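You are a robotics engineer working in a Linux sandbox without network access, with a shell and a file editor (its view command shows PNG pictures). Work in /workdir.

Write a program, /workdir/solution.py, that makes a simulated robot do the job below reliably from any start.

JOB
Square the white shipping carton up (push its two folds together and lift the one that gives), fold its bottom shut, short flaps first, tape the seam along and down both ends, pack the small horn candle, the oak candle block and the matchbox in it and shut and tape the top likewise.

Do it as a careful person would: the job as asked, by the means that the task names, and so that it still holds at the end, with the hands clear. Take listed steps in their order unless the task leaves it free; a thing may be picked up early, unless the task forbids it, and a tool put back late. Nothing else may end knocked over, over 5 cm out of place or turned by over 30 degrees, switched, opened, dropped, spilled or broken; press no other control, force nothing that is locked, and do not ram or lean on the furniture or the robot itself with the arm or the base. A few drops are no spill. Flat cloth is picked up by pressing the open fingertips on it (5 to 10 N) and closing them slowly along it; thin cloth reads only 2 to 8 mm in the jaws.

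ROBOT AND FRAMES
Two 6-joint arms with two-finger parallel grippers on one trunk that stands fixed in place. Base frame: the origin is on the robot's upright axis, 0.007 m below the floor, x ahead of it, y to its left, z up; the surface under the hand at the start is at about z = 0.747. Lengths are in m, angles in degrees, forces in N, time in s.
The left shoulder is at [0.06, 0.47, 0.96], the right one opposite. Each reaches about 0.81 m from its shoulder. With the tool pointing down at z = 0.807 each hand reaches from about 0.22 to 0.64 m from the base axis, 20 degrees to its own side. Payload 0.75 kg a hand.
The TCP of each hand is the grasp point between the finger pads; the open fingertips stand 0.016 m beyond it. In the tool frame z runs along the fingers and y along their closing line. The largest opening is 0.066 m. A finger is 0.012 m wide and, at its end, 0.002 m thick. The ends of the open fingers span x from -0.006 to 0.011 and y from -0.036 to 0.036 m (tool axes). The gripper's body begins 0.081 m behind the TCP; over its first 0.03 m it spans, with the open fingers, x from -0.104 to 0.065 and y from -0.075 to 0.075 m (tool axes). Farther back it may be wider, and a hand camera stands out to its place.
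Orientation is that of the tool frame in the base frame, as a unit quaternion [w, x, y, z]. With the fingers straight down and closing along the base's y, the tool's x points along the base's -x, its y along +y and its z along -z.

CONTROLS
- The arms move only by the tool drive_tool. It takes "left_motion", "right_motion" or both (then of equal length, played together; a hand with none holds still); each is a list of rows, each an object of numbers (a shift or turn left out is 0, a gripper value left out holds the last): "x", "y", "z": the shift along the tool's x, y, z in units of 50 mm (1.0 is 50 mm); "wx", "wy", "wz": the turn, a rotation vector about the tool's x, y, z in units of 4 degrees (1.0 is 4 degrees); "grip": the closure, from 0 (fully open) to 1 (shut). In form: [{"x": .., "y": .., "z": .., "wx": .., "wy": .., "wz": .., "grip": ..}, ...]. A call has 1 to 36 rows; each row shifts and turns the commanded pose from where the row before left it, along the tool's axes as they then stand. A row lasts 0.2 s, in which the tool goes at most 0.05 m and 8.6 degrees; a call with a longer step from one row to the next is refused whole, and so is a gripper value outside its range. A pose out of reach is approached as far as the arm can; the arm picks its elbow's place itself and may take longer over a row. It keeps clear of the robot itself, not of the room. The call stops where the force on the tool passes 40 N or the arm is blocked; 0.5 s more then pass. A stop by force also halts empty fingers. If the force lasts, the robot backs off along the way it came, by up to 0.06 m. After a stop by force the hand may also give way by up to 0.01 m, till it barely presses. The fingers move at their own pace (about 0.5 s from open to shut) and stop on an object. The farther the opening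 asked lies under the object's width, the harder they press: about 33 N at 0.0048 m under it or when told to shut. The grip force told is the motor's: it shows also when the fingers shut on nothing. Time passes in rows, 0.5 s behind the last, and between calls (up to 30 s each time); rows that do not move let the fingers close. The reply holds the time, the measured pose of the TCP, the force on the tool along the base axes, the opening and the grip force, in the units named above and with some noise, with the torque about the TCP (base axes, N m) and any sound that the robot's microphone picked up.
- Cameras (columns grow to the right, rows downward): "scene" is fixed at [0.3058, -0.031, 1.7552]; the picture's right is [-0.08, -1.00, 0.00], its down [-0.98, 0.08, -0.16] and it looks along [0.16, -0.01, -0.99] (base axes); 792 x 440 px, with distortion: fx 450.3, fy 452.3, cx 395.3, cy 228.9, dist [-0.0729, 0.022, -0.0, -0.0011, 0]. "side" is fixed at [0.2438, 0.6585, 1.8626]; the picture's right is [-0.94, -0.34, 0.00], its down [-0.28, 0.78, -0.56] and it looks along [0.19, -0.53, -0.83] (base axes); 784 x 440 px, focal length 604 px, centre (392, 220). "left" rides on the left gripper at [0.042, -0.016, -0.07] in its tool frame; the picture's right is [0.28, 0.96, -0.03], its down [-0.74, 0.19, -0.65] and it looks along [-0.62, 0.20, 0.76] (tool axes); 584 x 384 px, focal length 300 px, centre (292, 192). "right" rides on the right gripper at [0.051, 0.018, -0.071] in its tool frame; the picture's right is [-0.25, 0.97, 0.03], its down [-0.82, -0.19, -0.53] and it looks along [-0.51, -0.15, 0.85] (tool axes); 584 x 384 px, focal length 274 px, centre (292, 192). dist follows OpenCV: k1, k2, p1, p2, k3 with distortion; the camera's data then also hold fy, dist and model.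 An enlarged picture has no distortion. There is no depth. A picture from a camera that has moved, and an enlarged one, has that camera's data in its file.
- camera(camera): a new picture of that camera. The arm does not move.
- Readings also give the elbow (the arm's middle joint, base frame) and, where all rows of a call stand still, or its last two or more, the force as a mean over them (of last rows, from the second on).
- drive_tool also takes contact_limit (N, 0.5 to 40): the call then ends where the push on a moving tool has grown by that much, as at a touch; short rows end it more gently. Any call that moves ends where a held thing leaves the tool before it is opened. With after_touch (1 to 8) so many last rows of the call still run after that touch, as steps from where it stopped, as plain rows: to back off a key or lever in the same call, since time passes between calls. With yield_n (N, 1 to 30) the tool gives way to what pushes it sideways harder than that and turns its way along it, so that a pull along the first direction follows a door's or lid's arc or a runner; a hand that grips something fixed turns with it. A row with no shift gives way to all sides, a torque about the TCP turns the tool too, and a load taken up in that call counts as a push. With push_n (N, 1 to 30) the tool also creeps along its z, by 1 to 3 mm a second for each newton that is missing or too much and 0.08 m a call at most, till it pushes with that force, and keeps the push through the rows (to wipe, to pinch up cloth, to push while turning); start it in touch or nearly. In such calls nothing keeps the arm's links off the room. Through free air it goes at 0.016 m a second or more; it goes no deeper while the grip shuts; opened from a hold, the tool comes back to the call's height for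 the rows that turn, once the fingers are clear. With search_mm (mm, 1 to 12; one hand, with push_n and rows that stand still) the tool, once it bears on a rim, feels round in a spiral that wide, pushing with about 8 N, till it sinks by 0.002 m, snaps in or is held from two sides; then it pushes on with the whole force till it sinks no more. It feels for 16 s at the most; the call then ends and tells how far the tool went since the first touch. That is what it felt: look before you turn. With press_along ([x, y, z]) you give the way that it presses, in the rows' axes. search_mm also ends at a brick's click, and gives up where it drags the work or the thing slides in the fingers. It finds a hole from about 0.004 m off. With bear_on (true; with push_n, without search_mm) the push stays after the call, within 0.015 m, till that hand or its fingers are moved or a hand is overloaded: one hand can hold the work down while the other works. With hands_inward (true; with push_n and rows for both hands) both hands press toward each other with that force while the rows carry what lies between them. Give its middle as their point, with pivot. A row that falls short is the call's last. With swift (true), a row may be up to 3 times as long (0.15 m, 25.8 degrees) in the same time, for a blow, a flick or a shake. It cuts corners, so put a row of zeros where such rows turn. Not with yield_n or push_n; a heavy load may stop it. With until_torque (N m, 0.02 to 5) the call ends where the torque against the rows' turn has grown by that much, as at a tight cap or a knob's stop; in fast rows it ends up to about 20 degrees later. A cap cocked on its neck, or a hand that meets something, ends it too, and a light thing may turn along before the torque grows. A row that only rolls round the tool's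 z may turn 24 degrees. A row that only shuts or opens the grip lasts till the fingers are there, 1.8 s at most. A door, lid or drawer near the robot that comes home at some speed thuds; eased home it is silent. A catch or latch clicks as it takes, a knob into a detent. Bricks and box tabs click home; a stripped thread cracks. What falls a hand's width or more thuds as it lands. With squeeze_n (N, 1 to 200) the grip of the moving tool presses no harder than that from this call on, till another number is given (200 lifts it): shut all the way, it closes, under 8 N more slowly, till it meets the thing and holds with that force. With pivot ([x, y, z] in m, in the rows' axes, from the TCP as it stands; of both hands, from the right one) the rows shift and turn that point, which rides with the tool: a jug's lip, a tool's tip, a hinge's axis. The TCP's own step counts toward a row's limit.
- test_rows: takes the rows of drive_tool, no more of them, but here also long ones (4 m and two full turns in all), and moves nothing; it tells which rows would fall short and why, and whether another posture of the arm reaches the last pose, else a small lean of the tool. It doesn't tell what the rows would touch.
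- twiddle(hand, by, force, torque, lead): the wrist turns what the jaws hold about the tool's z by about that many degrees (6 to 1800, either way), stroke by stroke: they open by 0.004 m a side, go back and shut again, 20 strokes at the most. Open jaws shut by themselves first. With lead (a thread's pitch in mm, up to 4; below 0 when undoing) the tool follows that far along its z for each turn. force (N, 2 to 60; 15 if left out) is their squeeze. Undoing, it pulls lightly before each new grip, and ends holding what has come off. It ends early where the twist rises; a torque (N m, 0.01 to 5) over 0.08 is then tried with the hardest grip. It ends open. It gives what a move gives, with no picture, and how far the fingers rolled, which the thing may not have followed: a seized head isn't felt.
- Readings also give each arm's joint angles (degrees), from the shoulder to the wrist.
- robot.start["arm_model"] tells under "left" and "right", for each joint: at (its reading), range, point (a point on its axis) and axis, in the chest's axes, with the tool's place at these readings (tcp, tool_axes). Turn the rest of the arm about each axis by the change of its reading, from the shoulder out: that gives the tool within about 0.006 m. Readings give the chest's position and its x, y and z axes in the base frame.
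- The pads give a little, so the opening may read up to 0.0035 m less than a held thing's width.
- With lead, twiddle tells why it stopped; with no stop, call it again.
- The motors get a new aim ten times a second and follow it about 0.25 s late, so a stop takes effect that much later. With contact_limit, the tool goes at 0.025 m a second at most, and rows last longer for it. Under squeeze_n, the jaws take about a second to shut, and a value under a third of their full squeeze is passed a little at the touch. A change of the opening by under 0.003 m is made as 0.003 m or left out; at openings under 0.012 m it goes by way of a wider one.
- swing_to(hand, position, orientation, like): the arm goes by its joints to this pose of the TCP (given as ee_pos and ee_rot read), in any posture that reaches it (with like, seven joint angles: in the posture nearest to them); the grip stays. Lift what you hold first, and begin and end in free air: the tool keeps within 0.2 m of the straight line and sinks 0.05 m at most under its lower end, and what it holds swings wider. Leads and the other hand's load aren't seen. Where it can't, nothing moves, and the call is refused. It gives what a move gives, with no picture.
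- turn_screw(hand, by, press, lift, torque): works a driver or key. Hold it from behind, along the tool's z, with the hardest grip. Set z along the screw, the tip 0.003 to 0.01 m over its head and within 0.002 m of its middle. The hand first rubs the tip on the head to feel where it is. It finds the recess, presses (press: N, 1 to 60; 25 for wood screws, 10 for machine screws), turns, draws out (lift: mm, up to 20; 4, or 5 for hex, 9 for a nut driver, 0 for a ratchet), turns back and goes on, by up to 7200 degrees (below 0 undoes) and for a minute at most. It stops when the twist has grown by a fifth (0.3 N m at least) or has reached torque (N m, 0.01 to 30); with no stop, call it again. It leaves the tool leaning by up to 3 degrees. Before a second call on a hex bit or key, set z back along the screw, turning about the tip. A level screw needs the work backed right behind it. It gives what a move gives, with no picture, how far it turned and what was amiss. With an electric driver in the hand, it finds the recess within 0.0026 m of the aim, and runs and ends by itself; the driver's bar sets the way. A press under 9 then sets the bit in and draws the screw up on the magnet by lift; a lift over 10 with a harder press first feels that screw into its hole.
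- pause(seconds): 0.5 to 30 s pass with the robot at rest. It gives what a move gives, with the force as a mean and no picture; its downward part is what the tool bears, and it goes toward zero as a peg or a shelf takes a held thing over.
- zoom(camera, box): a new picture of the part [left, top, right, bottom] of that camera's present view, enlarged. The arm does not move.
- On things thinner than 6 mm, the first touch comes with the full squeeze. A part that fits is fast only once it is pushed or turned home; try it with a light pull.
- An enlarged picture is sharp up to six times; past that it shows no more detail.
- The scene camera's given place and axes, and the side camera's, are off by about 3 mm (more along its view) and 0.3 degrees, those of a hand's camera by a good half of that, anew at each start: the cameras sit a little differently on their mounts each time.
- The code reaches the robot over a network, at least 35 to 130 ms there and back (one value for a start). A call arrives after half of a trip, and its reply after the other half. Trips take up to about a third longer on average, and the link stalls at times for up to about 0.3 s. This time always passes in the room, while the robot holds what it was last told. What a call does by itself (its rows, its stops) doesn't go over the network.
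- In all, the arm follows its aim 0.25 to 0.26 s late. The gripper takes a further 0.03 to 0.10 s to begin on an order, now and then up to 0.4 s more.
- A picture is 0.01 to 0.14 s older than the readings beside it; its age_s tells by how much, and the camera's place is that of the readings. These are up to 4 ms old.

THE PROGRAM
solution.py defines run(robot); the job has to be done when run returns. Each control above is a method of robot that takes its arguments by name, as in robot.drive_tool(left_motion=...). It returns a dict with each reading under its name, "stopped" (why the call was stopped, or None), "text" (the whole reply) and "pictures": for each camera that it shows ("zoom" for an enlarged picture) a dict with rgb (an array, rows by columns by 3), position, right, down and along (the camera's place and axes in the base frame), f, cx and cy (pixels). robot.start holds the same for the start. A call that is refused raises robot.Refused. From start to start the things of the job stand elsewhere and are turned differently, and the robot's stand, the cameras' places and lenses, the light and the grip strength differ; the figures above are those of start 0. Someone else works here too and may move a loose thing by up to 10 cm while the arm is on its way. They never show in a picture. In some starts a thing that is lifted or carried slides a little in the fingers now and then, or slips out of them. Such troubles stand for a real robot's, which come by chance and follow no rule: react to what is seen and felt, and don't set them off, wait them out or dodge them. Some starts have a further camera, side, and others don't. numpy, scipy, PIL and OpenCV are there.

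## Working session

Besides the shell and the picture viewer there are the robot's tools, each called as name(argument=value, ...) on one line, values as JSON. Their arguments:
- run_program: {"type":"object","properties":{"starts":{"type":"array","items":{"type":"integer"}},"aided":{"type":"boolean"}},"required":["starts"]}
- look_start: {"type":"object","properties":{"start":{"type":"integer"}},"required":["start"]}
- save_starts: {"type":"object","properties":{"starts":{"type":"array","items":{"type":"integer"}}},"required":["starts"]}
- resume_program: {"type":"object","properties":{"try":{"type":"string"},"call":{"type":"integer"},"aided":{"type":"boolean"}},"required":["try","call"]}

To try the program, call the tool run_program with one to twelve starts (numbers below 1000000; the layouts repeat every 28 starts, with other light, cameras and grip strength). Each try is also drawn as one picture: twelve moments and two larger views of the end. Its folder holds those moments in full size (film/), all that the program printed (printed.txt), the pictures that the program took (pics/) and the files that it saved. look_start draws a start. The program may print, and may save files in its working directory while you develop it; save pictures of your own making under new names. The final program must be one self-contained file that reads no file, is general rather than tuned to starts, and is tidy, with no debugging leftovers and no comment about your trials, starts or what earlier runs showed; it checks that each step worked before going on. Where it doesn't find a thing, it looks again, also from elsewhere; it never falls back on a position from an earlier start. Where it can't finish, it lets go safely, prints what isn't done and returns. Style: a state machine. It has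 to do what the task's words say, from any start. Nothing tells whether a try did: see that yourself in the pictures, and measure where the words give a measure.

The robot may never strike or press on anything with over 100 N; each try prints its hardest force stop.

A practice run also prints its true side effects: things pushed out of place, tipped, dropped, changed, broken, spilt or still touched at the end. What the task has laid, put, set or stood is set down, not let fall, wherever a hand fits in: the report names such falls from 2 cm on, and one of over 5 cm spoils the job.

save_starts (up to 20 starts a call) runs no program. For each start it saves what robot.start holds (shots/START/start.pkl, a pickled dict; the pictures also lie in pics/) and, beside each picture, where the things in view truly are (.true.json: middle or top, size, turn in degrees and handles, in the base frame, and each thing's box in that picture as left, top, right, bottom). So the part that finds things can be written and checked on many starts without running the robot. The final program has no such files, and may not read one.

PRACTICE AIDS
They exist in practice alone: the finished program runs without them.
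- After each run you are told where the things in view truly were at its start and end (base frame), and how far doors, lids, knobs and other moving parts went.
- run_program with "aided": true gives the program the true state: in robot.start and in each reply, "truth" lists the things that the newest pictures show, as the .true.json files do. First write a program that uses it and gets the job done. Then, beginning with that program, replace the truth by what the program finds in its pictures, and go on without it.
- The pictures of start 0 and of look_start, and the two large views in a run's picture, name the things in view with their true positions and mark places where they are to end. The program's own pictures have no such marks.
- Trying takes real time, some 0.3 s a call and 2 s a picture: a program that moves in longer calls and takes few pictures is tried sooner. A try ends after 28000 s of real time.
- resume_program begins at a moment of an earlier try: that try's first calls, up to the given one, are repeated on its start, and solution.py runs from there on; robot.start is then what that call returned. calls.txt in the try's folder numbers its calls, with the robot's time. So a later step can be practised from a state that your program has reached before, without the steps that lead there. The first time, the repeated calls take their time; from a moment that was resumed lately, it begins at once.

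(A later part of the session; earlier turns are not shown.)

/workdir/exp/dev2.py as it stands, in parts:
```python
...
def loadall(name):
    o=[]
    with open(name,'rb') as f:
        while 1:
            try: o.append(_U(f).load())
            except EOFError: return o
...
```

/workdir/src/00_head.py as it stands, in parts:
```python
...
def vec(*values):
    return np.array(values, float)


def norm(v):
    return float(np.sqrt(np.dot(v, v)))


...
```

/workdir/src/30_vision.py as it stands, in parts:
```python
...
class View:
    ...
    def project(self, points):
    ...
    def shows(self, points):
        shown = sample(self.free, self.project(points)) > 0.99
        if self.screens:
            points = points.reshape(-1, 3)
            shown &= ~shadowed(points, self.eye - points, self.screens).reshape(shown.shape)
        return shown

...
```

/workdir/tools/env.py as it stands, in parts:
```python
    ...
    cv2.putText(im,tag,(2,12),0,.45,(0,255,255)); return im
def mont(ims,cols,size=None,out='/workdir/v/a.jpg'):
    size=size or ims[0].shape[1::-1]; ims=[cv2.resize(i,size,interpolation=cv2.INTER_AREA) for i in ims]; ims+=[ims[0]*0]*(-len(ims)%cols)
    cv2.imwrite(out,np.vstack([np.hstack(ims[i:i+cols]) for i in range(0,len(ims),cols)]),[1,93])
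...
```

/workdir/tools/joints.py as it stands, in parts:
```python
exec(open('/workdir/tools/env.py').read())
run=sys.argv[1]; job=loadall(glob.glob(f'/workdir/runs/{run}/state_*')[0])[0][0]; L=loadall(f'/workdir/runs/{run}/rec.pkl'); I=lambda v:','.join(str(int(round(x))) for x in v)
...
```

run_program(starts=[1,4,9,12,17,22], aided=true)

```text
start 1: the program ran to its end; ended at 243 s after 166 calls; force stops 0; side effects: order matches was dropped, not set down; order candle was dropped, not set down; small horn candle was let fall 9 cm into its place; oak candle block was let fall 4 cm into its place; matchbox was let fall 17 cm into its place; picture: runs/088_start1/film.png
truly, at the start (base frame, m): white shipping carton middle [0.356, -0.119, 0.741], turned -93.0 degrees; small horn candle middle [0.415, 0.104, 0.753], turned 102.0 degrees; white shipping carton inside top [0.311, -0.116, 0.818], turned -93.0 degrees; oak candle block middle [0.556, -0.028, 0.759], turned -55.0 degrees; matchbox middle [0.536, 0.094, 0.75], turned -122.0 degrees; white shipping carton back wall middle [0.347, -0.268, 0.751], turned to 178.0 degrees (shut 90.0, open 0.0); white shipping carton back top flap middle [0.435, -0.274, 0.751], turned to 0.0 degrees (shut 90.0, open 0.0); white shipping carton left bottom flap middle [0.273, -0.079, 0.748], turned to 0.0 degrees (shut 90.0, open 0.0); white shipping carton left wall middle [0.358, -0.084, 0.748], turned to 2.0 degrees (shut 90.0, open 0.0); white shipping carton back bottom flap middle [0.258, -0.263, 0.751], turned to 0.0 degrees (shut 90.0, open 0.0); white shipping carton front bottom flap middle [0.267, -0.113, 0.741], turned to -0.0 degrees (shut 90.0, open 0.0); red tape gun middle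 [0.484, -0.416, 0.769], turned -16.0 degrees; white shipping carton front top flap middle [0.444, -0.124, 0.741], turned to -0.0 degrees (shut 90.0, open 0.0); white shipping carton left top flap middle [0.443, -0.089, 0.748], turned to 0.0 degrees (shut 90.0, open 0.0); folded blue t-shirt middle [0.434, 0.339, 0.771], turned -90.0 degrees; folded blue t-shirt middle [0.444, 0.343, 0.75], turned -93.0 degrees
truly, at the end (base frame, m): white shipping carton middle [0.356, -0.119, 0.741], turned -93.0 degrees; small horn candle middle [0.411, 0.153, 0.753], turned -126.0 degrees; white shipping carton inside top [0.311, -0.116, 0.818], turned -93.0 degrees; oak candle block middle [0.388, 0.013, 0.763], turned -76.0 degrees; matchbox middle [0.55, 0.162, 0.75], turned 155.0 degrees; folded blue t-shirt middle [0.434, 0.34, 0.771], turned -90.0 degrees; folded blue t-shirt middle [0.444, 0.343, 0.75], turned -93.0 degrees; blue t-shirt middle [0.711, 0.323, 0.771], its own corners (two of the hem, then the upper outer ends) [[0.79, 0.325, 0.741], [0.717, 0.319, 0.741], [0.664, 0.422, 0.741], [0.763, 0.245, 0.741]], the middle of its top edge [0.627, 0.347, 0.745], 20% lying open; white shipping carton left wall middle [0.358, -0.084, 0.748], turned to 2.0 degrees (shut 90.0, open 0.0); white shipping carton left bottom flap middle [0.273, -0.079, 0.748], turned to 0.0 degrees (shut 90.0, open 0.0); white shipping carton left top flap middle [0.443, -0.089, 0.748], turned to -0.1 degrees (shut 90.0, open 0.0); white shipping carton front bottom flap middle [0.267, -0.113, 0.742], turned to 0.2 degrees (shut 90.0, open 0.0); white shipping carton front top flap middle [0.444, -0.124, 0.742], turned to 0.4 degrees (shut 90.0, open 0.0)
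truly, parts that move: white shipping carton back wall turns from 90 (shut) to 0 (open) degrees: 178 at the start, 178 to 178 on the way, 178 at the end; white shipping carton back top flap turns from 90 (shut) to 0 (open) degrees: 0 at the start, 0 to 0 on the way, 0 at the end; white shipping carton left bottom flap turns from 90 (shut) to 0 (open) degrees: 0 at the start, 0 to 0 on the way, 0 at the end; white shipping carton left wall turns from 90 (shut) to 0 (open) degrees: 2 at the start, 2 to 2 on the way, 2 at the end; white shipping carton back bottom flap turns from 90 (shut) to 0 (open) degrees: 0 at the start, 0 to 0 on the way, 0 at the end; white shipping carton front bottom flap turns from 90 (shut) to 0 (open) degrees: -0 at the start, -0 to 0.2 on the way, 0.2 at the end; white shipping carton front top flap turns from 90 (shut) to 0 (open) degrees: -0 at the start, -0 to 0.4 on the way, 0.4 at the end; white shipping carton left top flap turns from 90 (shut) to 0 (open) degrees: 0 at the start, -0.1 to 0 on the way, -0.1 at the end

start 4: the program ran to its end; ended at 249 s after 185 calls; force stops 0; side effects: order matches was dropped, not set down; oak candle block was let fall 4 cm into its place; matchbox was let fall 7 cm into its place; picture: runs/088_start4/film.png
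truly, at the start (base frame, m): white shipping carton middle [0.362, -0.171, 0.747], turned -96.0 degrees; small horn candle middle [0.371, 0.019, 0.759], turned 79.0 degrees; white shipping carton inside top [0.318, -0.166, 0.823], turned -96.0 degrees; oak candle block middle [0.515, 0.002, 0.763], turned 52.0 degrees; matchbox middle [0.603, -0.111, 0.755], turned -165.0 degrees; white shipping carton back top flap middle [0.435, -0.329, 0.756], turned to 0.0 degrees (shut 90.0, open 0.0); white shipping carton back wall middle [0.347, -0.32, 0.756], turned to 178.0 degrees (shut 90.0, open 0.0); folded blue t-shirt middle [0.428, 0.202, 0.776], turned -92.0 degrees; white shipping carton left wall middle [0.366, -0.136, 0.753], turned to 2.0 degrees (shut 90.0, open 0.0); white shipping carton front top flap middle [0.451, -0.18, 0.747], turned to 0.0 degrees (shut 90.0, open 0.0); white shipping carton left bottom flap middle [0.281, -0.127, 0.753], turned to 0.0 degrees (shut 90.0, open 0.0); white shipping carton left top flap middle [0.45, -0.145, 0.753], turned to 0.0 degrees (shut 90.0, open 0.0); white shipping carton back bottom flap middle [0.258, -0.311, 0.756], turned to 0.0 degrees (shut 90.0, open 0.0); folded blue t-shirt middle [0.438, 0.205, 0.755], turned -94.0 degrees; white shipping carton front bottom flap middle [0.274, -0.162, 0.747], turned to 0.0 degrees (shut 90.0, open 0.0); red tape gun middle [0.424, -0.555, 0.774], turned -23.0 degrees
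truly, at the end (base frame, m): white shipping carton middle [0.362, -0.171, 0.747], turned -96.0 degrees; small horn candle middle [0.548, 0.098, 0.759], turned -55.0 degrees; white shipping carton inside top [0.318, -0.166, 0.823], turned -96.0 degrees; oak candle block middle [0.585, 0.329, 0.772], turned -66.0 degrees; matchbox middle [0.416, -0.008, 0.755], turned 180.0 degrees; white shipping carton left wall middle [0.366, -0.136, 0.753], turned to 2.0 degrees (shut 90.0, open 0.0); white shipping carton left bottom flap middle [0.281, -0.127, 0.753], turned to 0.0 degrees (shut 90.0, open 0.0); white shipping carton left top flap middle [0.45, -0.145, 0.753], turned to 0.0 degrees (shut 90.0, open 0.0); folded blue t-shirt middle [0.425, 0.203, 0.776], turned -92.0 degrees; white shipping carton front bottom flap middle [0.274, -0.162, 0.747], turned to 0.0 degrees (shut 90.0, open 0.0); folded blue t-shirt middle [0.437, 0.205, 0.755], turned -95.0 degrees; white shipping carton front top flap middle [0.451, -0.18, 0.747], turned to 0.0 degrees (shut 90.0, open 0.0); white shipping carton back wall middle [0.347, -0.32, 0.756], turned to 178.0 degrees (shut 90.0, open 0.0); white shipping carton back bottom flap middle [0.258, -0.311, 0.756], turned to 0.0 degrees (shut 90.0, open 0.0); white shipping carton back top flap middle [0.435, -0.329, 0.756], turned to 0.0 degrees (shut 90.0, open 0.0)
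truly, parts that move: white shipping carton back top flap turns from 90 (shut) to 0 (open) degrees: 0 at the start, 0 to 0 on the way, 0 at the end; white shipping carton back wall turns from 90 (shut) to 0 (open) degrees: 178 at the start, 178 to 178 on the way, 178 at the end; white shipping carton left wall turns from 90 (shut) to 0 (open) degrees: 2 at the start, 2 to 2 on the way, 2 at the end; white shipping carton front top flap turns from 90 (shut) to 0 (open) degrees: 0 at the start, 0 to 0 on the way, 0 at the end; white shipping carton left bottom flap turns from 90 (shut) to 0 (open) degrees: 0 at the start, 0 to 0 on the way, 0 at the end; white shipping carton left top flap turns from 90 (shut) to 0 (open) degrees: 0 at the start, 0 to 0 on the way, 0 at the end; white shipping carton back bottom flap turns from 90 (shut) to 0 (open) degrees: 0 at the start, 0 to 0 on the way, 0 at the end; white shipping carton front bottom flap turns from 90 (shut) to 0 (open) degrees: 0 at the start, 0 to 0 on the way, 0 at the end

start 9: the program ran to its end; ended at 278 s after 193 calls; force stops 0; side effects: order matches was dropped, not set down; order candle was dropped, not set down; small horn candle was let fall 8 cm into its place; matchbox was let fall 15 cm into its place; picture: runs/088_start9/film.png
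truly, at the start (base frame, m): white shipping carton middle [0.458, -0.079, 0.733], turned -102.0 degrees; small horn candle middle [0.353, 0.104, 0.745], turned 84.0 degrees; white shipping carton inside top [0.414, -0.07, 0.81], turned -102.0 degrees; oak candle block middle [0.477, 0.131, 0.751], turned -123.0 degrees; matchbox middle [0.627, 0.124, 0.743], turned 179.0 degrees; white shipping carton back bottom flap middle [0.34, -0.207, 0.743], turned to 0.0 degrees (shut 90.0, open 0.0); white shipping carton left bottom flap middle [0.382, -0.027, 0.74], turned to 0.0 degrees (shut 90.0, open 0.0); white shipping carton front bottom flap middle [0.371, -0.061, 0.733], turned to 0.0 degrees (shut 90.0, open 0.0); white shipping carton back wall middle [0.427, -0.226, 0.743], turned to 178.0 degrees (shut 90.0, open 0.0); folded blue t-shirt middle [0.437, 0.318, 0.763], turned -93.0 degrees; white shipping carton left wall middle [0.465, -0.045, 0.74], turned to 2.0 degrees (shut 90.0, open 0.0); folded blue t-shirt middle [0.447, 0.321, 0.742], turned -95.0 degrees; white shipping carton back top flap middle [0.514, -0.244, 0.743], turned to 0.0 degrees (shut 90.0, open 0.0); white shipping carton front top flap middle [0.544, -0.097, 0.733], turned to 0.0 degrees (shut 90.0, open 0.0); white shipping carton left top flap middle [0.548, -0.062, 0.74], turned to 0.0 degrees (shut 90.0, open 0.0); red tape gun middle [0.433, -0.446, 0.761], turned -27.0 degrees
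truly, at the end (base frame, m): small horn candle middle [0.424, 0.155, 0.745], turned -59.0 degrees; white shipping carton inside top [0.414, -0.07, 0.81], turned -102.0 degrees; oak candle block middle [0.458, 0.128, 0.751], turned -119.0 degrees; matchbox middle [0.586, 0.345, 0.764], turned 163.0 degrees; folded blue t-shirt middle [0.437, 0.318, 0.763], turned -93.0 degrees; folded blue t-shirt middle [0.447, 0.321, 0.742], turned -95.0 degrees; blue t-shirt middle [0.712, 0.288, 0.763], its own corners (two of the hem, then the upper outer ends) [[0.792, 0.287, 0.733], [0.719, 0.284, 0.733], [0.67, 0.39, 0.733], [0.762, 0.208, 0.733]], the middle of its top edge [0.631, 0.317, 0.737], 20% lying open; white shipping carton left bottom flap middle [0.382, -0.027, 0.74], turned to 0.0 degrees (shut 90.0, open 0.0); white shipping carton front bottom flap middle [0.371, -0.061, 0.733], turned to 0.0 degrees (shut 90.0, open 0.0); white shipping carton left wall middle [0.465, -0.045, 0.74], turned to 2.0 degrees (shut 90.0, open 0.0); white shipping carton left top flap middle [0.548, -0.062, 0.74], turned to 0.0 degrees (shut 90.0, open 0.0); white shipping carton front top flap middle [0.544, -0.097, 0.733], turned to 0.0 degrees (shut 90.0, open 0.0); white shipping carton back bottom flap middle [0.34, -0.207, 0.743], turned to 0.0 degrees (shut 90.0, open 0.0); white shipping carton back wall middle [0.427, -0.226, 0.743], turned to 178.0 degrees (shut 90.0, open 0.0); white shipping carton back top flap middle [0.514, -0.244, 0.743], turned to 0.0 degrees (shut 90.0, open 0.0)
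truly, parts that move: white shipping carton back bottom flap turns from 90 (shut) to 0 (open) degrees: 0 at the start, 0 to 0 on the way, 0 at the end; white shipping carton left bottom flap turns from 90 (shut) to 0 (open) degrees: 0 at the start, 0 to 0 on the way, 0 at the end; white shipping carton front bottom flap turns from 90 (shut) to 0 (open) degrees: 0 at the start, 0 to 0 on the way, 0 at the end; white shipping carton back wall turns from 90 (shut) to 0 (open) degrees: 178 at the start, 178 to 178 on the way, 178 at the end; white shipping carton left wall turns from 90 (shut) to 0 (open) degrees: 2 at the start, 2 to 2 on the way, 2 at the end; white shipping carton back top flap turns from 90 (shut) to 0 (open) degrees: 0 at the start, 0 to 0 on the way, 0 at the end; white shipping carton front top flap turns from 90 (shut) to 0 (open) degrees: 0 at the start, 0 to 0 on the way, 0 at the end; white shipping carton left top flap turns from 90 (shut) to 0 (open) degrees: 0 at the start, 0 to 0 on the way, 0 at the end

start 12: the program ran to its end; ended at 249 s after 185 calls; force stops 0; side effects: order stand was dropped, not set down; order matches was dropped, not set down; oak candle block was let fall 7 cm into its place; matchbox was let fall 14 cm into its place; picture: runs/088_start12/film.png
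truly, at the start (base frame, m): white shipping carton middle [0.34, -0.157, 0.737], turned -99.0 degrees; small horn candle middle [0.397, 0.062, 0.748], turned 84.0 degrees; white shipping carton inside top [0.296, -0.15, 0.813], turned -99.0 degrees; oak candle block middle [0.538, -0.135, 0.752], turned 125.0 degrees; matchbox middle [0.559, 0.068, 0.746], turned -149.0 degrees; red tape gun middle [0.415, -0.524, 0.764], turned 44.0 degrees; white shipping carton left wall middle [0.346, -0.122, 0.743], turned to 2.0 degrees (shut 90.0, open 0.0); white shipping carton back top flap middle [0.404, -0.319, 0.746], turned to 0.0 degrees (shut 90.0, open 0.0); white shipping carton left bottom flap middle [0.262, -0.109, 0.743], turned to 0.0 degrees (shut 90.0, open 0.0); folded blue t-shirt middle [0.382, 0.256, 0.766], turned -90.0 degrees; white shipping carton left top flap middle [0.43, -0.136, 0.743], turned to 0.0 degrees (shut 90.0, open 0.0); white shipping carton back wall middle [0.316, -0.305, 0.746], turned to 178.0 degrees (shut 90.0, open 0.0); white shipping carton front bottom flap middle [0.252, -0.143, 0.737], turned to 0.0 degrees (shut 90.0, open 0.0); folded blue t-shirt middle [0.392, 0.26, 0.745], turned -93.0 degrees; white shipping carton front top flap middle [0.428, -0.171, 0.737], turned to 0.0 degrees (shut 90.0, open 0.0); white shipping carton back bottom flap middle [0.228, -0.291, 0.746], turned to 0.0 degrees (shut 90.0, open 0.0)
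truly, at the end (base frame, m): white shipping carton middle [0.34, -0.157, 0.737], turned -99.0 degrees; small horn candle middle [0.549, 0.358, 0.749], turned 68.0 degrees; white shipping carton inside top [0.296, -0.15, 0.813], turned -99.0 degrees; oak candle block middle [0.491, -0.074, 0.757], turned 111.0 degrees; matchbox middle [0.552, 0.244, 0.753], turned -161.0 degrees; blue t-shirt middle [0.659, 0.239, 0.764], its own corners (two of the hem, then the upper outer ends) [[0.738, 0.243, 0.736], [0.666, 0.237, 0.736], [0.618, 0.341, 0.736], [0.712, 0.162, 0.736]], the middle of its top edge [0.576, 0.265, 0.74], 20% lying open; folded blue t-shirt middle [0.382, 0.256, 0.766], turned -90.0 degrees; folded blue t-shirt middle [0.392, 0.26, 0.745], turned -93.0 degrees; white shipping carton left bottom flap middle [0.262, -0.109, 0.743], turned to 0.0 degrees (shut 90.0, open 0.0); white shipping carton left wall middle [0.346, -0.122, 0.743], turned to 2.0 degrees (shut 90.0, open 0.0); white shipping carton front bottom flap middle [0.252, -0.143, 0.737], turned to 0.0 degrees (shut 90.0, open 0.0); white shipping carton left top flap middle [0.43, -0.136, 0.743], turned to 0.4 degrees (shut 90.0, open 0.0); pouring leaflet middle [0.881, 0.541, 0.868], turned -91.0 degrees; white shipping carton front top flap middle [0.428, -0.171, 0.737], turned to -0.0 degrees (shut 90.0, open 0.0)
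truly, parts that move: white shipping carton left wall turns from 90 (shut) to 0 (open) degrees: 2 at the start, 2 to 2 on the way, 2 at the end; white shipping carton back top flap turns from 90 (shut) to 0 (open) degrees: 0 at the start, 0 to 0 on the way, 0 at the end; white shipping carton left bottom flap turns from 90 (shut) to 0 (open) degrees: 0 at the start, 0 to 0 on the way, 0 at the end; white shipping carton left top flap turns from 90 (shut) to 0 (open) degrees: 0 at the start, 0 to 0.4 on the way, 0.4 at the end; white shipping carton back wall turns from 90 (shut) to 0 (open) degrees: 178 at the start, 178 to 178 on the way, 178 at the end; white shipping carton front bottom flap turns from 90 (shut) to 0 (open) degrees: 0 at the start, 0 to 0 on the way, 0 at the end; white shipping carton front top flap turns from 90 (shut) to 0 (open) degrees: 0 at the start, 0 to 0 on the way, -0 at the end; white shipping carton back bottom flap turns from 90 (shut) to 0 (open) degrees: 0 at the start, 0 to 0 on the way, 0 at the end

start 17: the program ran to its end; ended at 253 s after 159 calls; force stops 0; side effects: order candle was dropped, not set down; small horn candle was let fall 7 cm into its place; oak candle block was let fall 3 cm into its place; picture: runs/088_start17/film.png
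truly, at the start (base frame, m): white shipping carton middle [0.393, -0.178, 0.741], turned 7.0 degrees; small horn candle middle [0.458, 0.003, 0.753], turned 132.0 degrees; white shipping carton inside top [0.398, -0.223, 0.818], turned 7.0 degrees; oak candle block middle [0.392, 0.144, 0.757], turned -20.0 degrees; matchbox middle [0.588, 0.098, 0.751], turned 36.0 degrees; white shipping carton left bottom flap middle [0.368, -0.267, 0.748], turned to 0.0 degrees (shut 90.0, open 0.0); white shipping carton front bottom flap middle [0.404, -0.266, 0.741], turned to -0.0 degrees (shut 90.0, open 0.0); white shipping carton left top flap middle [0.348, -0.098, 0.748], turned to 0.0 degrees (shut 90.0, open 0.0); red tape gun middle [0.465, -0.411, 0.768], turned -7.0 degrees; white shipping carton front top flap middle [0.382, -0.09, 0.741], turned to -0.0 degrees (shut 90.0, open 0.0); white shipping carton left wall middle [0.358, -0.183, 0.748], turned to 2.0 degrees (shut 90.0, open 0.0); white shipping carton back bottom flap middle [0.553, -0.248, 0.75], turned to 0.0 degrees (shut 90.0, open 0.0); white shipping carton back top flap middle [0.531, -0.072, 0.75], turned to 0.0 degrees (shut 90.0, open 0.0); folded blue t-shirt middle [0.452, 0.291, 0.771], turned -92.0 degrees; white shipping carton back wall middle [0.542, -0.16, 0.75], turned to 178.0 degrees (shut 90.0, open 0.0); white shipping carton right top flap middle [0.566, -0.071, 0.744], turned to -0.0 degrees (shut 90.0, open 0.0)
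truly, at the end (base frame, m): small horn candle middle [0.598, 0.124, 0.753], turned -77.0 degrees; white shipping carton inside top [0.398, -0.223, 0.818], turned 7.0 degrees; oak candle block middle [0.445, 0.286, 0.798], turned -63.0 degrees; matchbox middle [0.599, 0.087, 0.751], turned 46.0 degrees; white shipping carton back top flap middle [0.531, -0.072, 0.75], turned to 0.0 degrees (shut 90.0, open 0.0); white shipping carton front top flap middle [0.382, -0.09, 0.741], turned to -0.0 degrees (shut 90.0, open 0.0); white shipping carton left top flap middle [0.348, -0.098, 0.748], turned to 0.0 degrees (shut 90.0, open 0.0); white shipping carton right top flap middle [0.566, -0.071, 0.744], turned to -0.0 degrees (shut 90.0, open 0.0); white shipping carton back wall middle [0.542, -0.16, 0.75], turned to 178.0 degrees (shut 90.0, open 0.0); white shipping carton left wall middle [0.358, -0.183, 0.748], turned to 2.0 degrees (shut 90.0, open 0.0); folded blue t-shirt middle [0.451, 0.287, 0.771], turned -96.0 degrees; folded blue t-shirt middle [0.462, 0.295, 0.749], turned -95.0 degrees; white shipping carton back bottom flap middle [0.553, -0.248, 0.75], turned to 0.0 degrees (shut 90.0, open 0.0); white shipping carton front bottom flap middle [0.404, -0.266, 0.741], turned to -0.0 degrees (shut 90.0, open 0.0); white shipping carton left bottom flap middle [0.368, -0.267, 0.748], turned to 0.0 degrees (shut 90.0, open 0.0); blue t-shirt middle [0.728, 0.264, 0.771], its own corners (two of the hem, then the upper outer ends) [[0.807, 0.263, 0.741], [0.734, 0.259, 0.741], [0.685, 0.365, 0.74], [0.777, 0.183, 0.74]], the middle of its top edge [0.646, 0.292, 0.744], 20% lying open
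truly, parts that move: white shipping carton left bottom flap turns from 90 (shut) to 0 (open) degrees: 0 at the start, 0 to 0 on the way, 0 at the end; white shipping carton front bottom flap turns from 90 (shut) to 0 (open) degrees: -0 at the start, -0 to -0 on the way, -0 at the end; white shipping carton left top flap turns from 90 (shut) to 0 (open) degrees: 0 at the start, 0 to 0 on the way, 0 at the end; white shipping carton front top flap turns from 90 (shut) to 0 (open) degrees: -0 at the start, -0 to -0 on the way, -0 at the end; white shipping carton left wall turns from 90 (shut) to 0 (open) degrees: 2 at the start, 2 to 2 on the way, 2 at the end; white shipping carton back bottom flap turns from 90 (shut) to 0 (open) degrees: 0 at the start, 0 to 0 on the way, 0 at the end; white shipping carton back top flap turns from 90 (shut) to 0 (open) degrees: 0 at the start, 0 to 0 on the way, 0 at the end; white shipping carton back wall turns from 90 (shut) to 0 (open) degrees: 178 at the start, 178 to 178 on the way, 178 at the end

start 22: the program ran to its end; ended at 253 s after 181 calls; force stops 0; side effects: order matches was dropped, not set down; order candle was dropped, not set down; order stand was dropped, not set down; small horn candle was let fall 7 cm into its place; oak candle block was let fall 8 cm into its place; matchbox was let fall 19 cm into its place; picture: runs/088_start22/film.png
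truly, at the start (base frame, m): white shipping carton middle [0.486, 0.02, 0.747], turned -120.0 degrees; small horn candle middle [0.35, 0.227, 0.759], turned 104.0 degrees; white shipping carton inside top [0.447, 0.042, 0.823], turned -120.0 degrees; oak candle block middle [0.514, 0.277, 0.763], turned -171.0 degrees; matchbox middle [0.651, 0.234, 0.756], turned 69.0 degrees; white shipping carton back bottom flap middle [0.335, -0.066, 0.756], turned to 0.0 degrees (shut 90.0, open 0.0); white shipping carton right bottom flap middle [0.321, -0.099, 0.749], turned to -0.0 degrees (shut 90.0, open 0.0); white shipping carton back wall middle [0.412, -0.11, 0.756], turned to 178.0 degrees (shut 90.0, open 0.0); white shipping carton back top flap middle [0.489, -0.154, 0.756], turned to 0.0 degrees (shut 90.0, open 0.0); white shipping carton front bottom flap middle [0.409, 0.064, 0.747], turned to 0.0 degrees (shut 90.0, open 0.0); white shipping carton left bottom flap middle [0.43, 0.093, 0.753], turned to 0.0 degrees (shut 90.0, open 0.0); white shipping carton left wall middle [0.504, 0.051, 0.753], turned to 2.0 degrees (shut 90.0, open 0.0); folded blue t-shirt middle [0.407, 0.411, 0.776], turned -88.0 degrees; white shipping carton front top flap middle [0.564, -0.024, 0.747], turned to 0.0 degrees (shut 90.0, open 0.0); folded blue t-shirt middle [0.417, 0.415, 0.755], turned -90.0 degrees; white shipping carton left top flap middle [0.577, 0.009, 0.753], turned to 0.0 degrees (shut 90.0, open 0.0)
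truly, at the end (base frame, m): white shipping carton middle [0.486, 0.02, 0.747], turned -120.0 degrees; small horn candle middle [0.426, 0.446, 0.801], turned 105.0 degrees; white shipping carton inside top [0.447, 0.042, 0.823], turned -120.0 degrees; oak candle block middle [0.624, 0.513, 0.766], turned 89.0 degrees; matchbox middle [0.599, 0.352, 0.762], turned 36.0 degrees; folded blue t-shirt middle [0.407, 0.411, 0.776], turned -88.0 degrees; folded blue t-shirt middle [0.417, 0.415, 0.755], turned -90.0 degrees; blue t-shirt middle [0.685, 0.406, 0.773], its own corners (two of the hem, then the upper outer ends) [[0.763, 0.412, 0.746], [0.691, 0.403, 0.746], [0.64, 0.501, 0.746], [0.74, 0.33, 0.746]], the middle of its top edge [0.598, 0.43, 0.75], 20% lying open; white shipping carton left bottom flap middle [0.43, 0.093, 0.753], turned to 0.0 degrees (shut 90.0, open 0.0); white shipping carton front bottom flap middle [0.409, 0.064, 0.747], turned to 0.0 degrees (shut 90.0, open 0.0); white shipping carton left wall middle [0.504, 0.051, 0.753], turned to 2.0 degrees (shut 90.0, open 0.0); white shipping carton back bottom flap middle [0.335, -0.066, 0.756], turned to 0.0 degrees (shut 90.0, open 0.0); white shipping carton back wall middle [0.412, -0.11, 0.756], turned to 178.0 degrees (shut 90.0, open 0.0); white shipping carton right bottom flap middle [0.321, -0.099, 0.749], turned to -0.0 degrees (shut 90.0, open 0.0); white shipping carton left top flap middle [0.577, 0.009, 0.753], turned to 0.0 degrees (shut 90.0, open 0.0); white shipping carton front top flap middle [0.564, -0.024, 0.747], turned to 0.0 degrees (shut 90.0, open 0.0)
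truly, parts that move: white shipping carton back bottom flap turns from 90 (shut) to 0 (open) degrees: 0 at the start, 0 to 0 on the way, 0 at the end; white shipping carton right bottom flap turns from 90 (shut) to 0 (open) degrees: -0 at the start, -0 to -0 on the way, -0 at the end; white shipping carton back wall turns from 90 (shut) to 0 (open) degrees: 178 at the start, 178 to 178 on the way, 178 at the end; white shipping carton back top flap turns from 90 (shut) to 0 (open) degrees: 0 at the start, 0 to 0 on the way, 0 at the end; white shipping carton front bottom flap turns from 90 (shut) to 0 (open) degrees: 0 at the start, 0 to 0 on the way, 0 at the end; white shipping carton left bottom flap turns from 90 (shut) to 0 (open) degrees: 0 at the start, 0 to 0 on the way, 0 at the end; white shipping carton left wall turns from 90 (shut) to 0 (open) degrees: 2 at the start, 2 to 2 on the way, 2 at the end; white shipping carton front top flap turns from 90 (shut) to 0 (open) degrees: 0 at the start, 0 to 0 on the way, 0 at the end
```

```bash
cd /workdir && cat tools/env.py; grep -h "DROP\|landed\|Trace\|Error\|^[0-9]* t[0-9]* \(Horn\|Block\|Match\)" runs/088_*/log.txt | cut -c1-200 | sed -E "s/'(centre|handles)': \[[^]]*\]+,? ?//g" | awk '/landed/{print a" "b" "$0; a=""; next} /DROP/{a=$0; next} {b=$3" "$4" "$5}' | sed -E 's/[0-9]+ t[0-9]+ +//g' | cut -c1-190; cat > tools/falls_view.py <<'E'
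exec(open('/workdir/tools/env.py').read())
import sys
tiles=[]
for r in sorted(sum((glob.glob(f'/workdir/runs/{a}*/falls.pkl') for a in sys.argv[1:]),[])):
    for kind,views,near,t,job in loadall(r):
        c=vec(*t['centre'])+job.off; row=[]
        vs=[v for v in views if v.shows(c[None,None]).all()]
        for v in [vs[0],vs[len(vs)//3],vs[-1]]:
            h=int(.17*v.focal[0]/norm(c-v.eye)); row.append(cv2.resize(cv2.getRectSubPix(v.rgb[...,::-1].copy(),(h,h),tuple(map(float,v.project(c)))),(150,150)))
        cv2.putText(row[0],r.split('start')[1].split('/')[0]+kind.__name__[0],(2,12),0,.45,(0,255,255)); tiles.append(np.hstack(row))
while len(tiles)%3: tiles.append(tiles[0]*0)
cv2.imwrite('/workdir/v/a.jpg',np.vstack([np.hstack(tiles[i:i+3]) for i in range(0,len(tiles),3)]))
E
```

```text
import builtins,glob,pickle,sys,time,os,json
for _f in sorted(glob.glob('/workdir/src/*.py')): exec(compile(open(_f).read(),_f,'exec'))
np.set_printoptions(precision=4,suppress=True,linewidth=200)
def draw(v,shapes,scale=1,tag='',crop=None):
    im=cv2.resize(np.ascontiguousarray(v.rgb[...,::-1]),None,fx=scale,fy=scale,interpolation=cv2.INTER_CUBIC); v.place()
    for c in cv2.findContours(cv2.resize((v.free<.5).astype(np.uint8),im.shape[1::-1]),0,2)[0]: cv2.polylines(im,[c],1,(255,0,255),1)
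    for s,col in zip(shapes,[(0,255,0),(0,255,255),(255,255,0),(0,0,255),(255,0,0)]*3):
        st=s.outline(v.eye); ok=s.visible(st,v.eye)
        for p in v.project(st[ok])[:,::2].reshape(-1,2): cv2.circle(im,tuple(((p+.5)*scale-.5).round().astype(int).tolist()),0 if scale<1.4 else 1,col,-1)
    if crop:
        c=(v.project(shapes[0].centre)+.5)*scale; im=cv2.getRectSubPix(im,(crop,crop),tuple(np.clip(c,0,3000).tolist()))
    cv2.putText(im,tag,(2,12),0,.45,(0,255,255)); return im
def mont(ims,cols,size=None,out='/workdir/v/a.jpg'):
    size=size or ims[0].shape[1::-1]; ims=[cv2.resize(i,size,interpolation=cv2.INTER_AREA) for i in ims]; ims+=[ims[0]*0]*(-len(ims)%cols)
    cv2.imwrite(out,np.vstack([np.hstack(ims[i:i+cols]) for i in range(0,len(ims),cols)]),[1,93])
exec(compile(open('/workdir/exp/dev2.py').read(),'/workdir/exp/dev2.py','exec')); log=print
LAY=pickle.load(open('/workdir/shots/lay.pkl','rb'))
def start(s): return type('R',(),dict(start=pickle.load(open(f'/workdir/shots/{s}/start.pkl','rb'))))
def rect(v,O,e1,e2,r1,r2,res,dots=True):
    g1,g2=np.meshgrid(np.arange(r1[0],r1[1],res),np.arange(r2[0],r2[1],res)); v.place()
    im=np.ascontiguousarray(sample(v.rgb,v.project(O+g1[...,None]*e1+g2[...,None]*e2))[...,::-1])
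    for a in range(int(np.ceil(r1[0]*100)),int(r1[1]*100)+1):
        for b in range(int(np.ceil(r2[0]*100)),int(r2[1]*100)+1):
            if dots: cv2.circle(im,(round((a/100-r1[0])/res),round((b/100-r2[0])/res)),3 if a==b==0 else 1 if a%5==b%5==0 else 0,(255,255,0),-1)
    return im
def survey(s,run='044'): return loadall(glob.glob(f'/workdir/runs/{run}_start{s}/survey.pkl')[0])[0]
def truth0(s):
    T={t['name']:t for t in LAY[s%28]['things']}
    if os.path.exists('/workdir/shots/more.pkl'): T=dict(pickle.load(open('/workdir/shots/more.pkl','rb')).get(s%28,{}),**T)
    return T
SURV=[('044',s) for s in (2,5,12,13,14,17,19,26)]+[('045',s) for s in (40,41,42,33)]
def offset(b,s): return level(b.carton.centre-LAY[s%28]['flat'][0]-.185*LAY[s%28]['flat'][1])
class Dev(Job): pass
def replay_survey(run):
    f=f'/workdir/runs/{run}/survey2.pkl'
    if not os.path.exists(f):
        j=loadall(sorted(glob.glob(f'/workdir/runs/{run}/state_*'),key=lambda f:int(f.split('state_')[1].split('_')[0]))[0])[0][0]
        L=loadall(f'/workdir/runs/{run}/rec.pkl'); n=int([l for l in open(f'/workdir/runs/{run}/log.txt') if ' flat ' in l][0].split()[0])
        car=dict(j.stands,left=j.left,right=j.right); j.survey=[]
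        for name,k,r in L[:n+1]:
            if 'left_ee_pos' in r:
                for a in j.arms: a.take(r)
            if name in('start','camera'): j.survey+=[View(p,car[c],j.arms) for c,p in unpack(r)['pictures'].items() if name=='start' or c==k['camera']]
        dump(j,f)
    return loadall(f)[0]
DROP at [496 251 862] Horn 8 dropped landed [ -89 -133   13] {'size': [0.08, 0.039, 0.118], 'yaw': -126.0, 'tilt': 86, 'foot_top_z': [0.723, 0.782]}
DROP at [548 282 937] Matchbox 13 dropped landed [   5 -151   10] {'size': [0.076, 0.049, 0.021], 'yaw': 155.0, 'tilt': 180, 'foot_top_z': [0.74, 0.76]}
DROP at [509 237 839] Horn 10 dropped landed [37 81 14] {'size': [0.083, 0.041, 0.122], 'yaw': 67.0, 'tilt': 85, 'foot_top_z': [0.718, 0.779]}
DROP at [485 -62 844] Block 5 dropped landed [ 33 -32  22] {'size': [0.05, 0.05, 0.034], 'yaw': 111.0, 'tilt': 12, 'foot_top_z': [0.735, 0.779]}
DROP at [557 342 909] Matchbox 16 dropped landed [   7 -130   18] {'size': [0.079, 0.05, 0.021], 'yaw': -161.0, 'tilt': 169, 'foot_top_z': [0.735, 0.771]}
DROP at [560 239 871] Horn 12 dropped landed [  34 -151   14] {'size': [0.083, 0.041, 0.123], 'yaw': -77.0, 'tilt': 86, 'foot_top_z': [0.722, 0.784]}
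DROP at [463 452 891] Horn 13 dropped landed [-44 -41  56] {'size': [0.089, 0.044, 0.13], 'yaw': 105.0, 'tilt': 86, 'foot_top_z': [0.768, 0.834]}
DROP at [538 414 863] Block 6 dropped landed [86 56 21] {'size': [0.053, 0.053, 0.036], 'yaw': 89.0, 'tilt': 174, 'foot_top_z': [0.745, 0.787]}
DROP at [590 363 966] Matchbox 11 dropped landed [ 15 -43  17] {'size': [0.076, 0.049, 0.021], 'yaw': 36.0, 'tilt': 9, 'foot_top_z': [0.745, 0.78]}
DROP at [531 184 905] Horn 12 dropped landed [  -7 -116   14] {'size': [0.086, 0.042, 0.126], 'yaw': -55.0, 'tilt': 86, 'foot_top_z': [0.727, 0.791]}
DROP at [584 316 850] Block 16 dropped landed [  4 -26  27] {'size': [0.054, 0.054, 0.036], 'yaw': -66.0, 'tilt': 90, 'foot_top_z': [0.745, 0.799]}
DROP at [402 -10 825] Matchbox 15 dropped landed [ 7  1 10] {'size': [0.079, 0.05, 0.021], 'yaw': 180.0, 'tilt': 0, 'foot_top_z': [0.745, 0.766]}
DROP at [447 218 836] Horn 7 dropped landed [-38 -99  13] {'size': [0.081, 0.04, 0.119], 'yaw': -64.0, 'tilt': 86, 'foot_top_z': [0.715, 0.775]}
 Block 14 the landed [-15  15  19] {'size': [0.057, 0.057, 0.038], 'yaw': -119.0, 'tilt': 0, 'foot_top_z': [0.732, 0.77]}
DROP at [571 363 926] Matchbox 16 dropped landed [ 22 -48  32] {'size': [0.079, 0.051, 0.023], 'yaw': 163.0, 'tilt': 35, 'foot_top_z': [0.732, 0.796]}
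```

```bash
cd /workdir && echo "class Dropper(Job): pass" >> tools/env.py && python3 tools/falls_view.py 088
```

```text
(no output)
```

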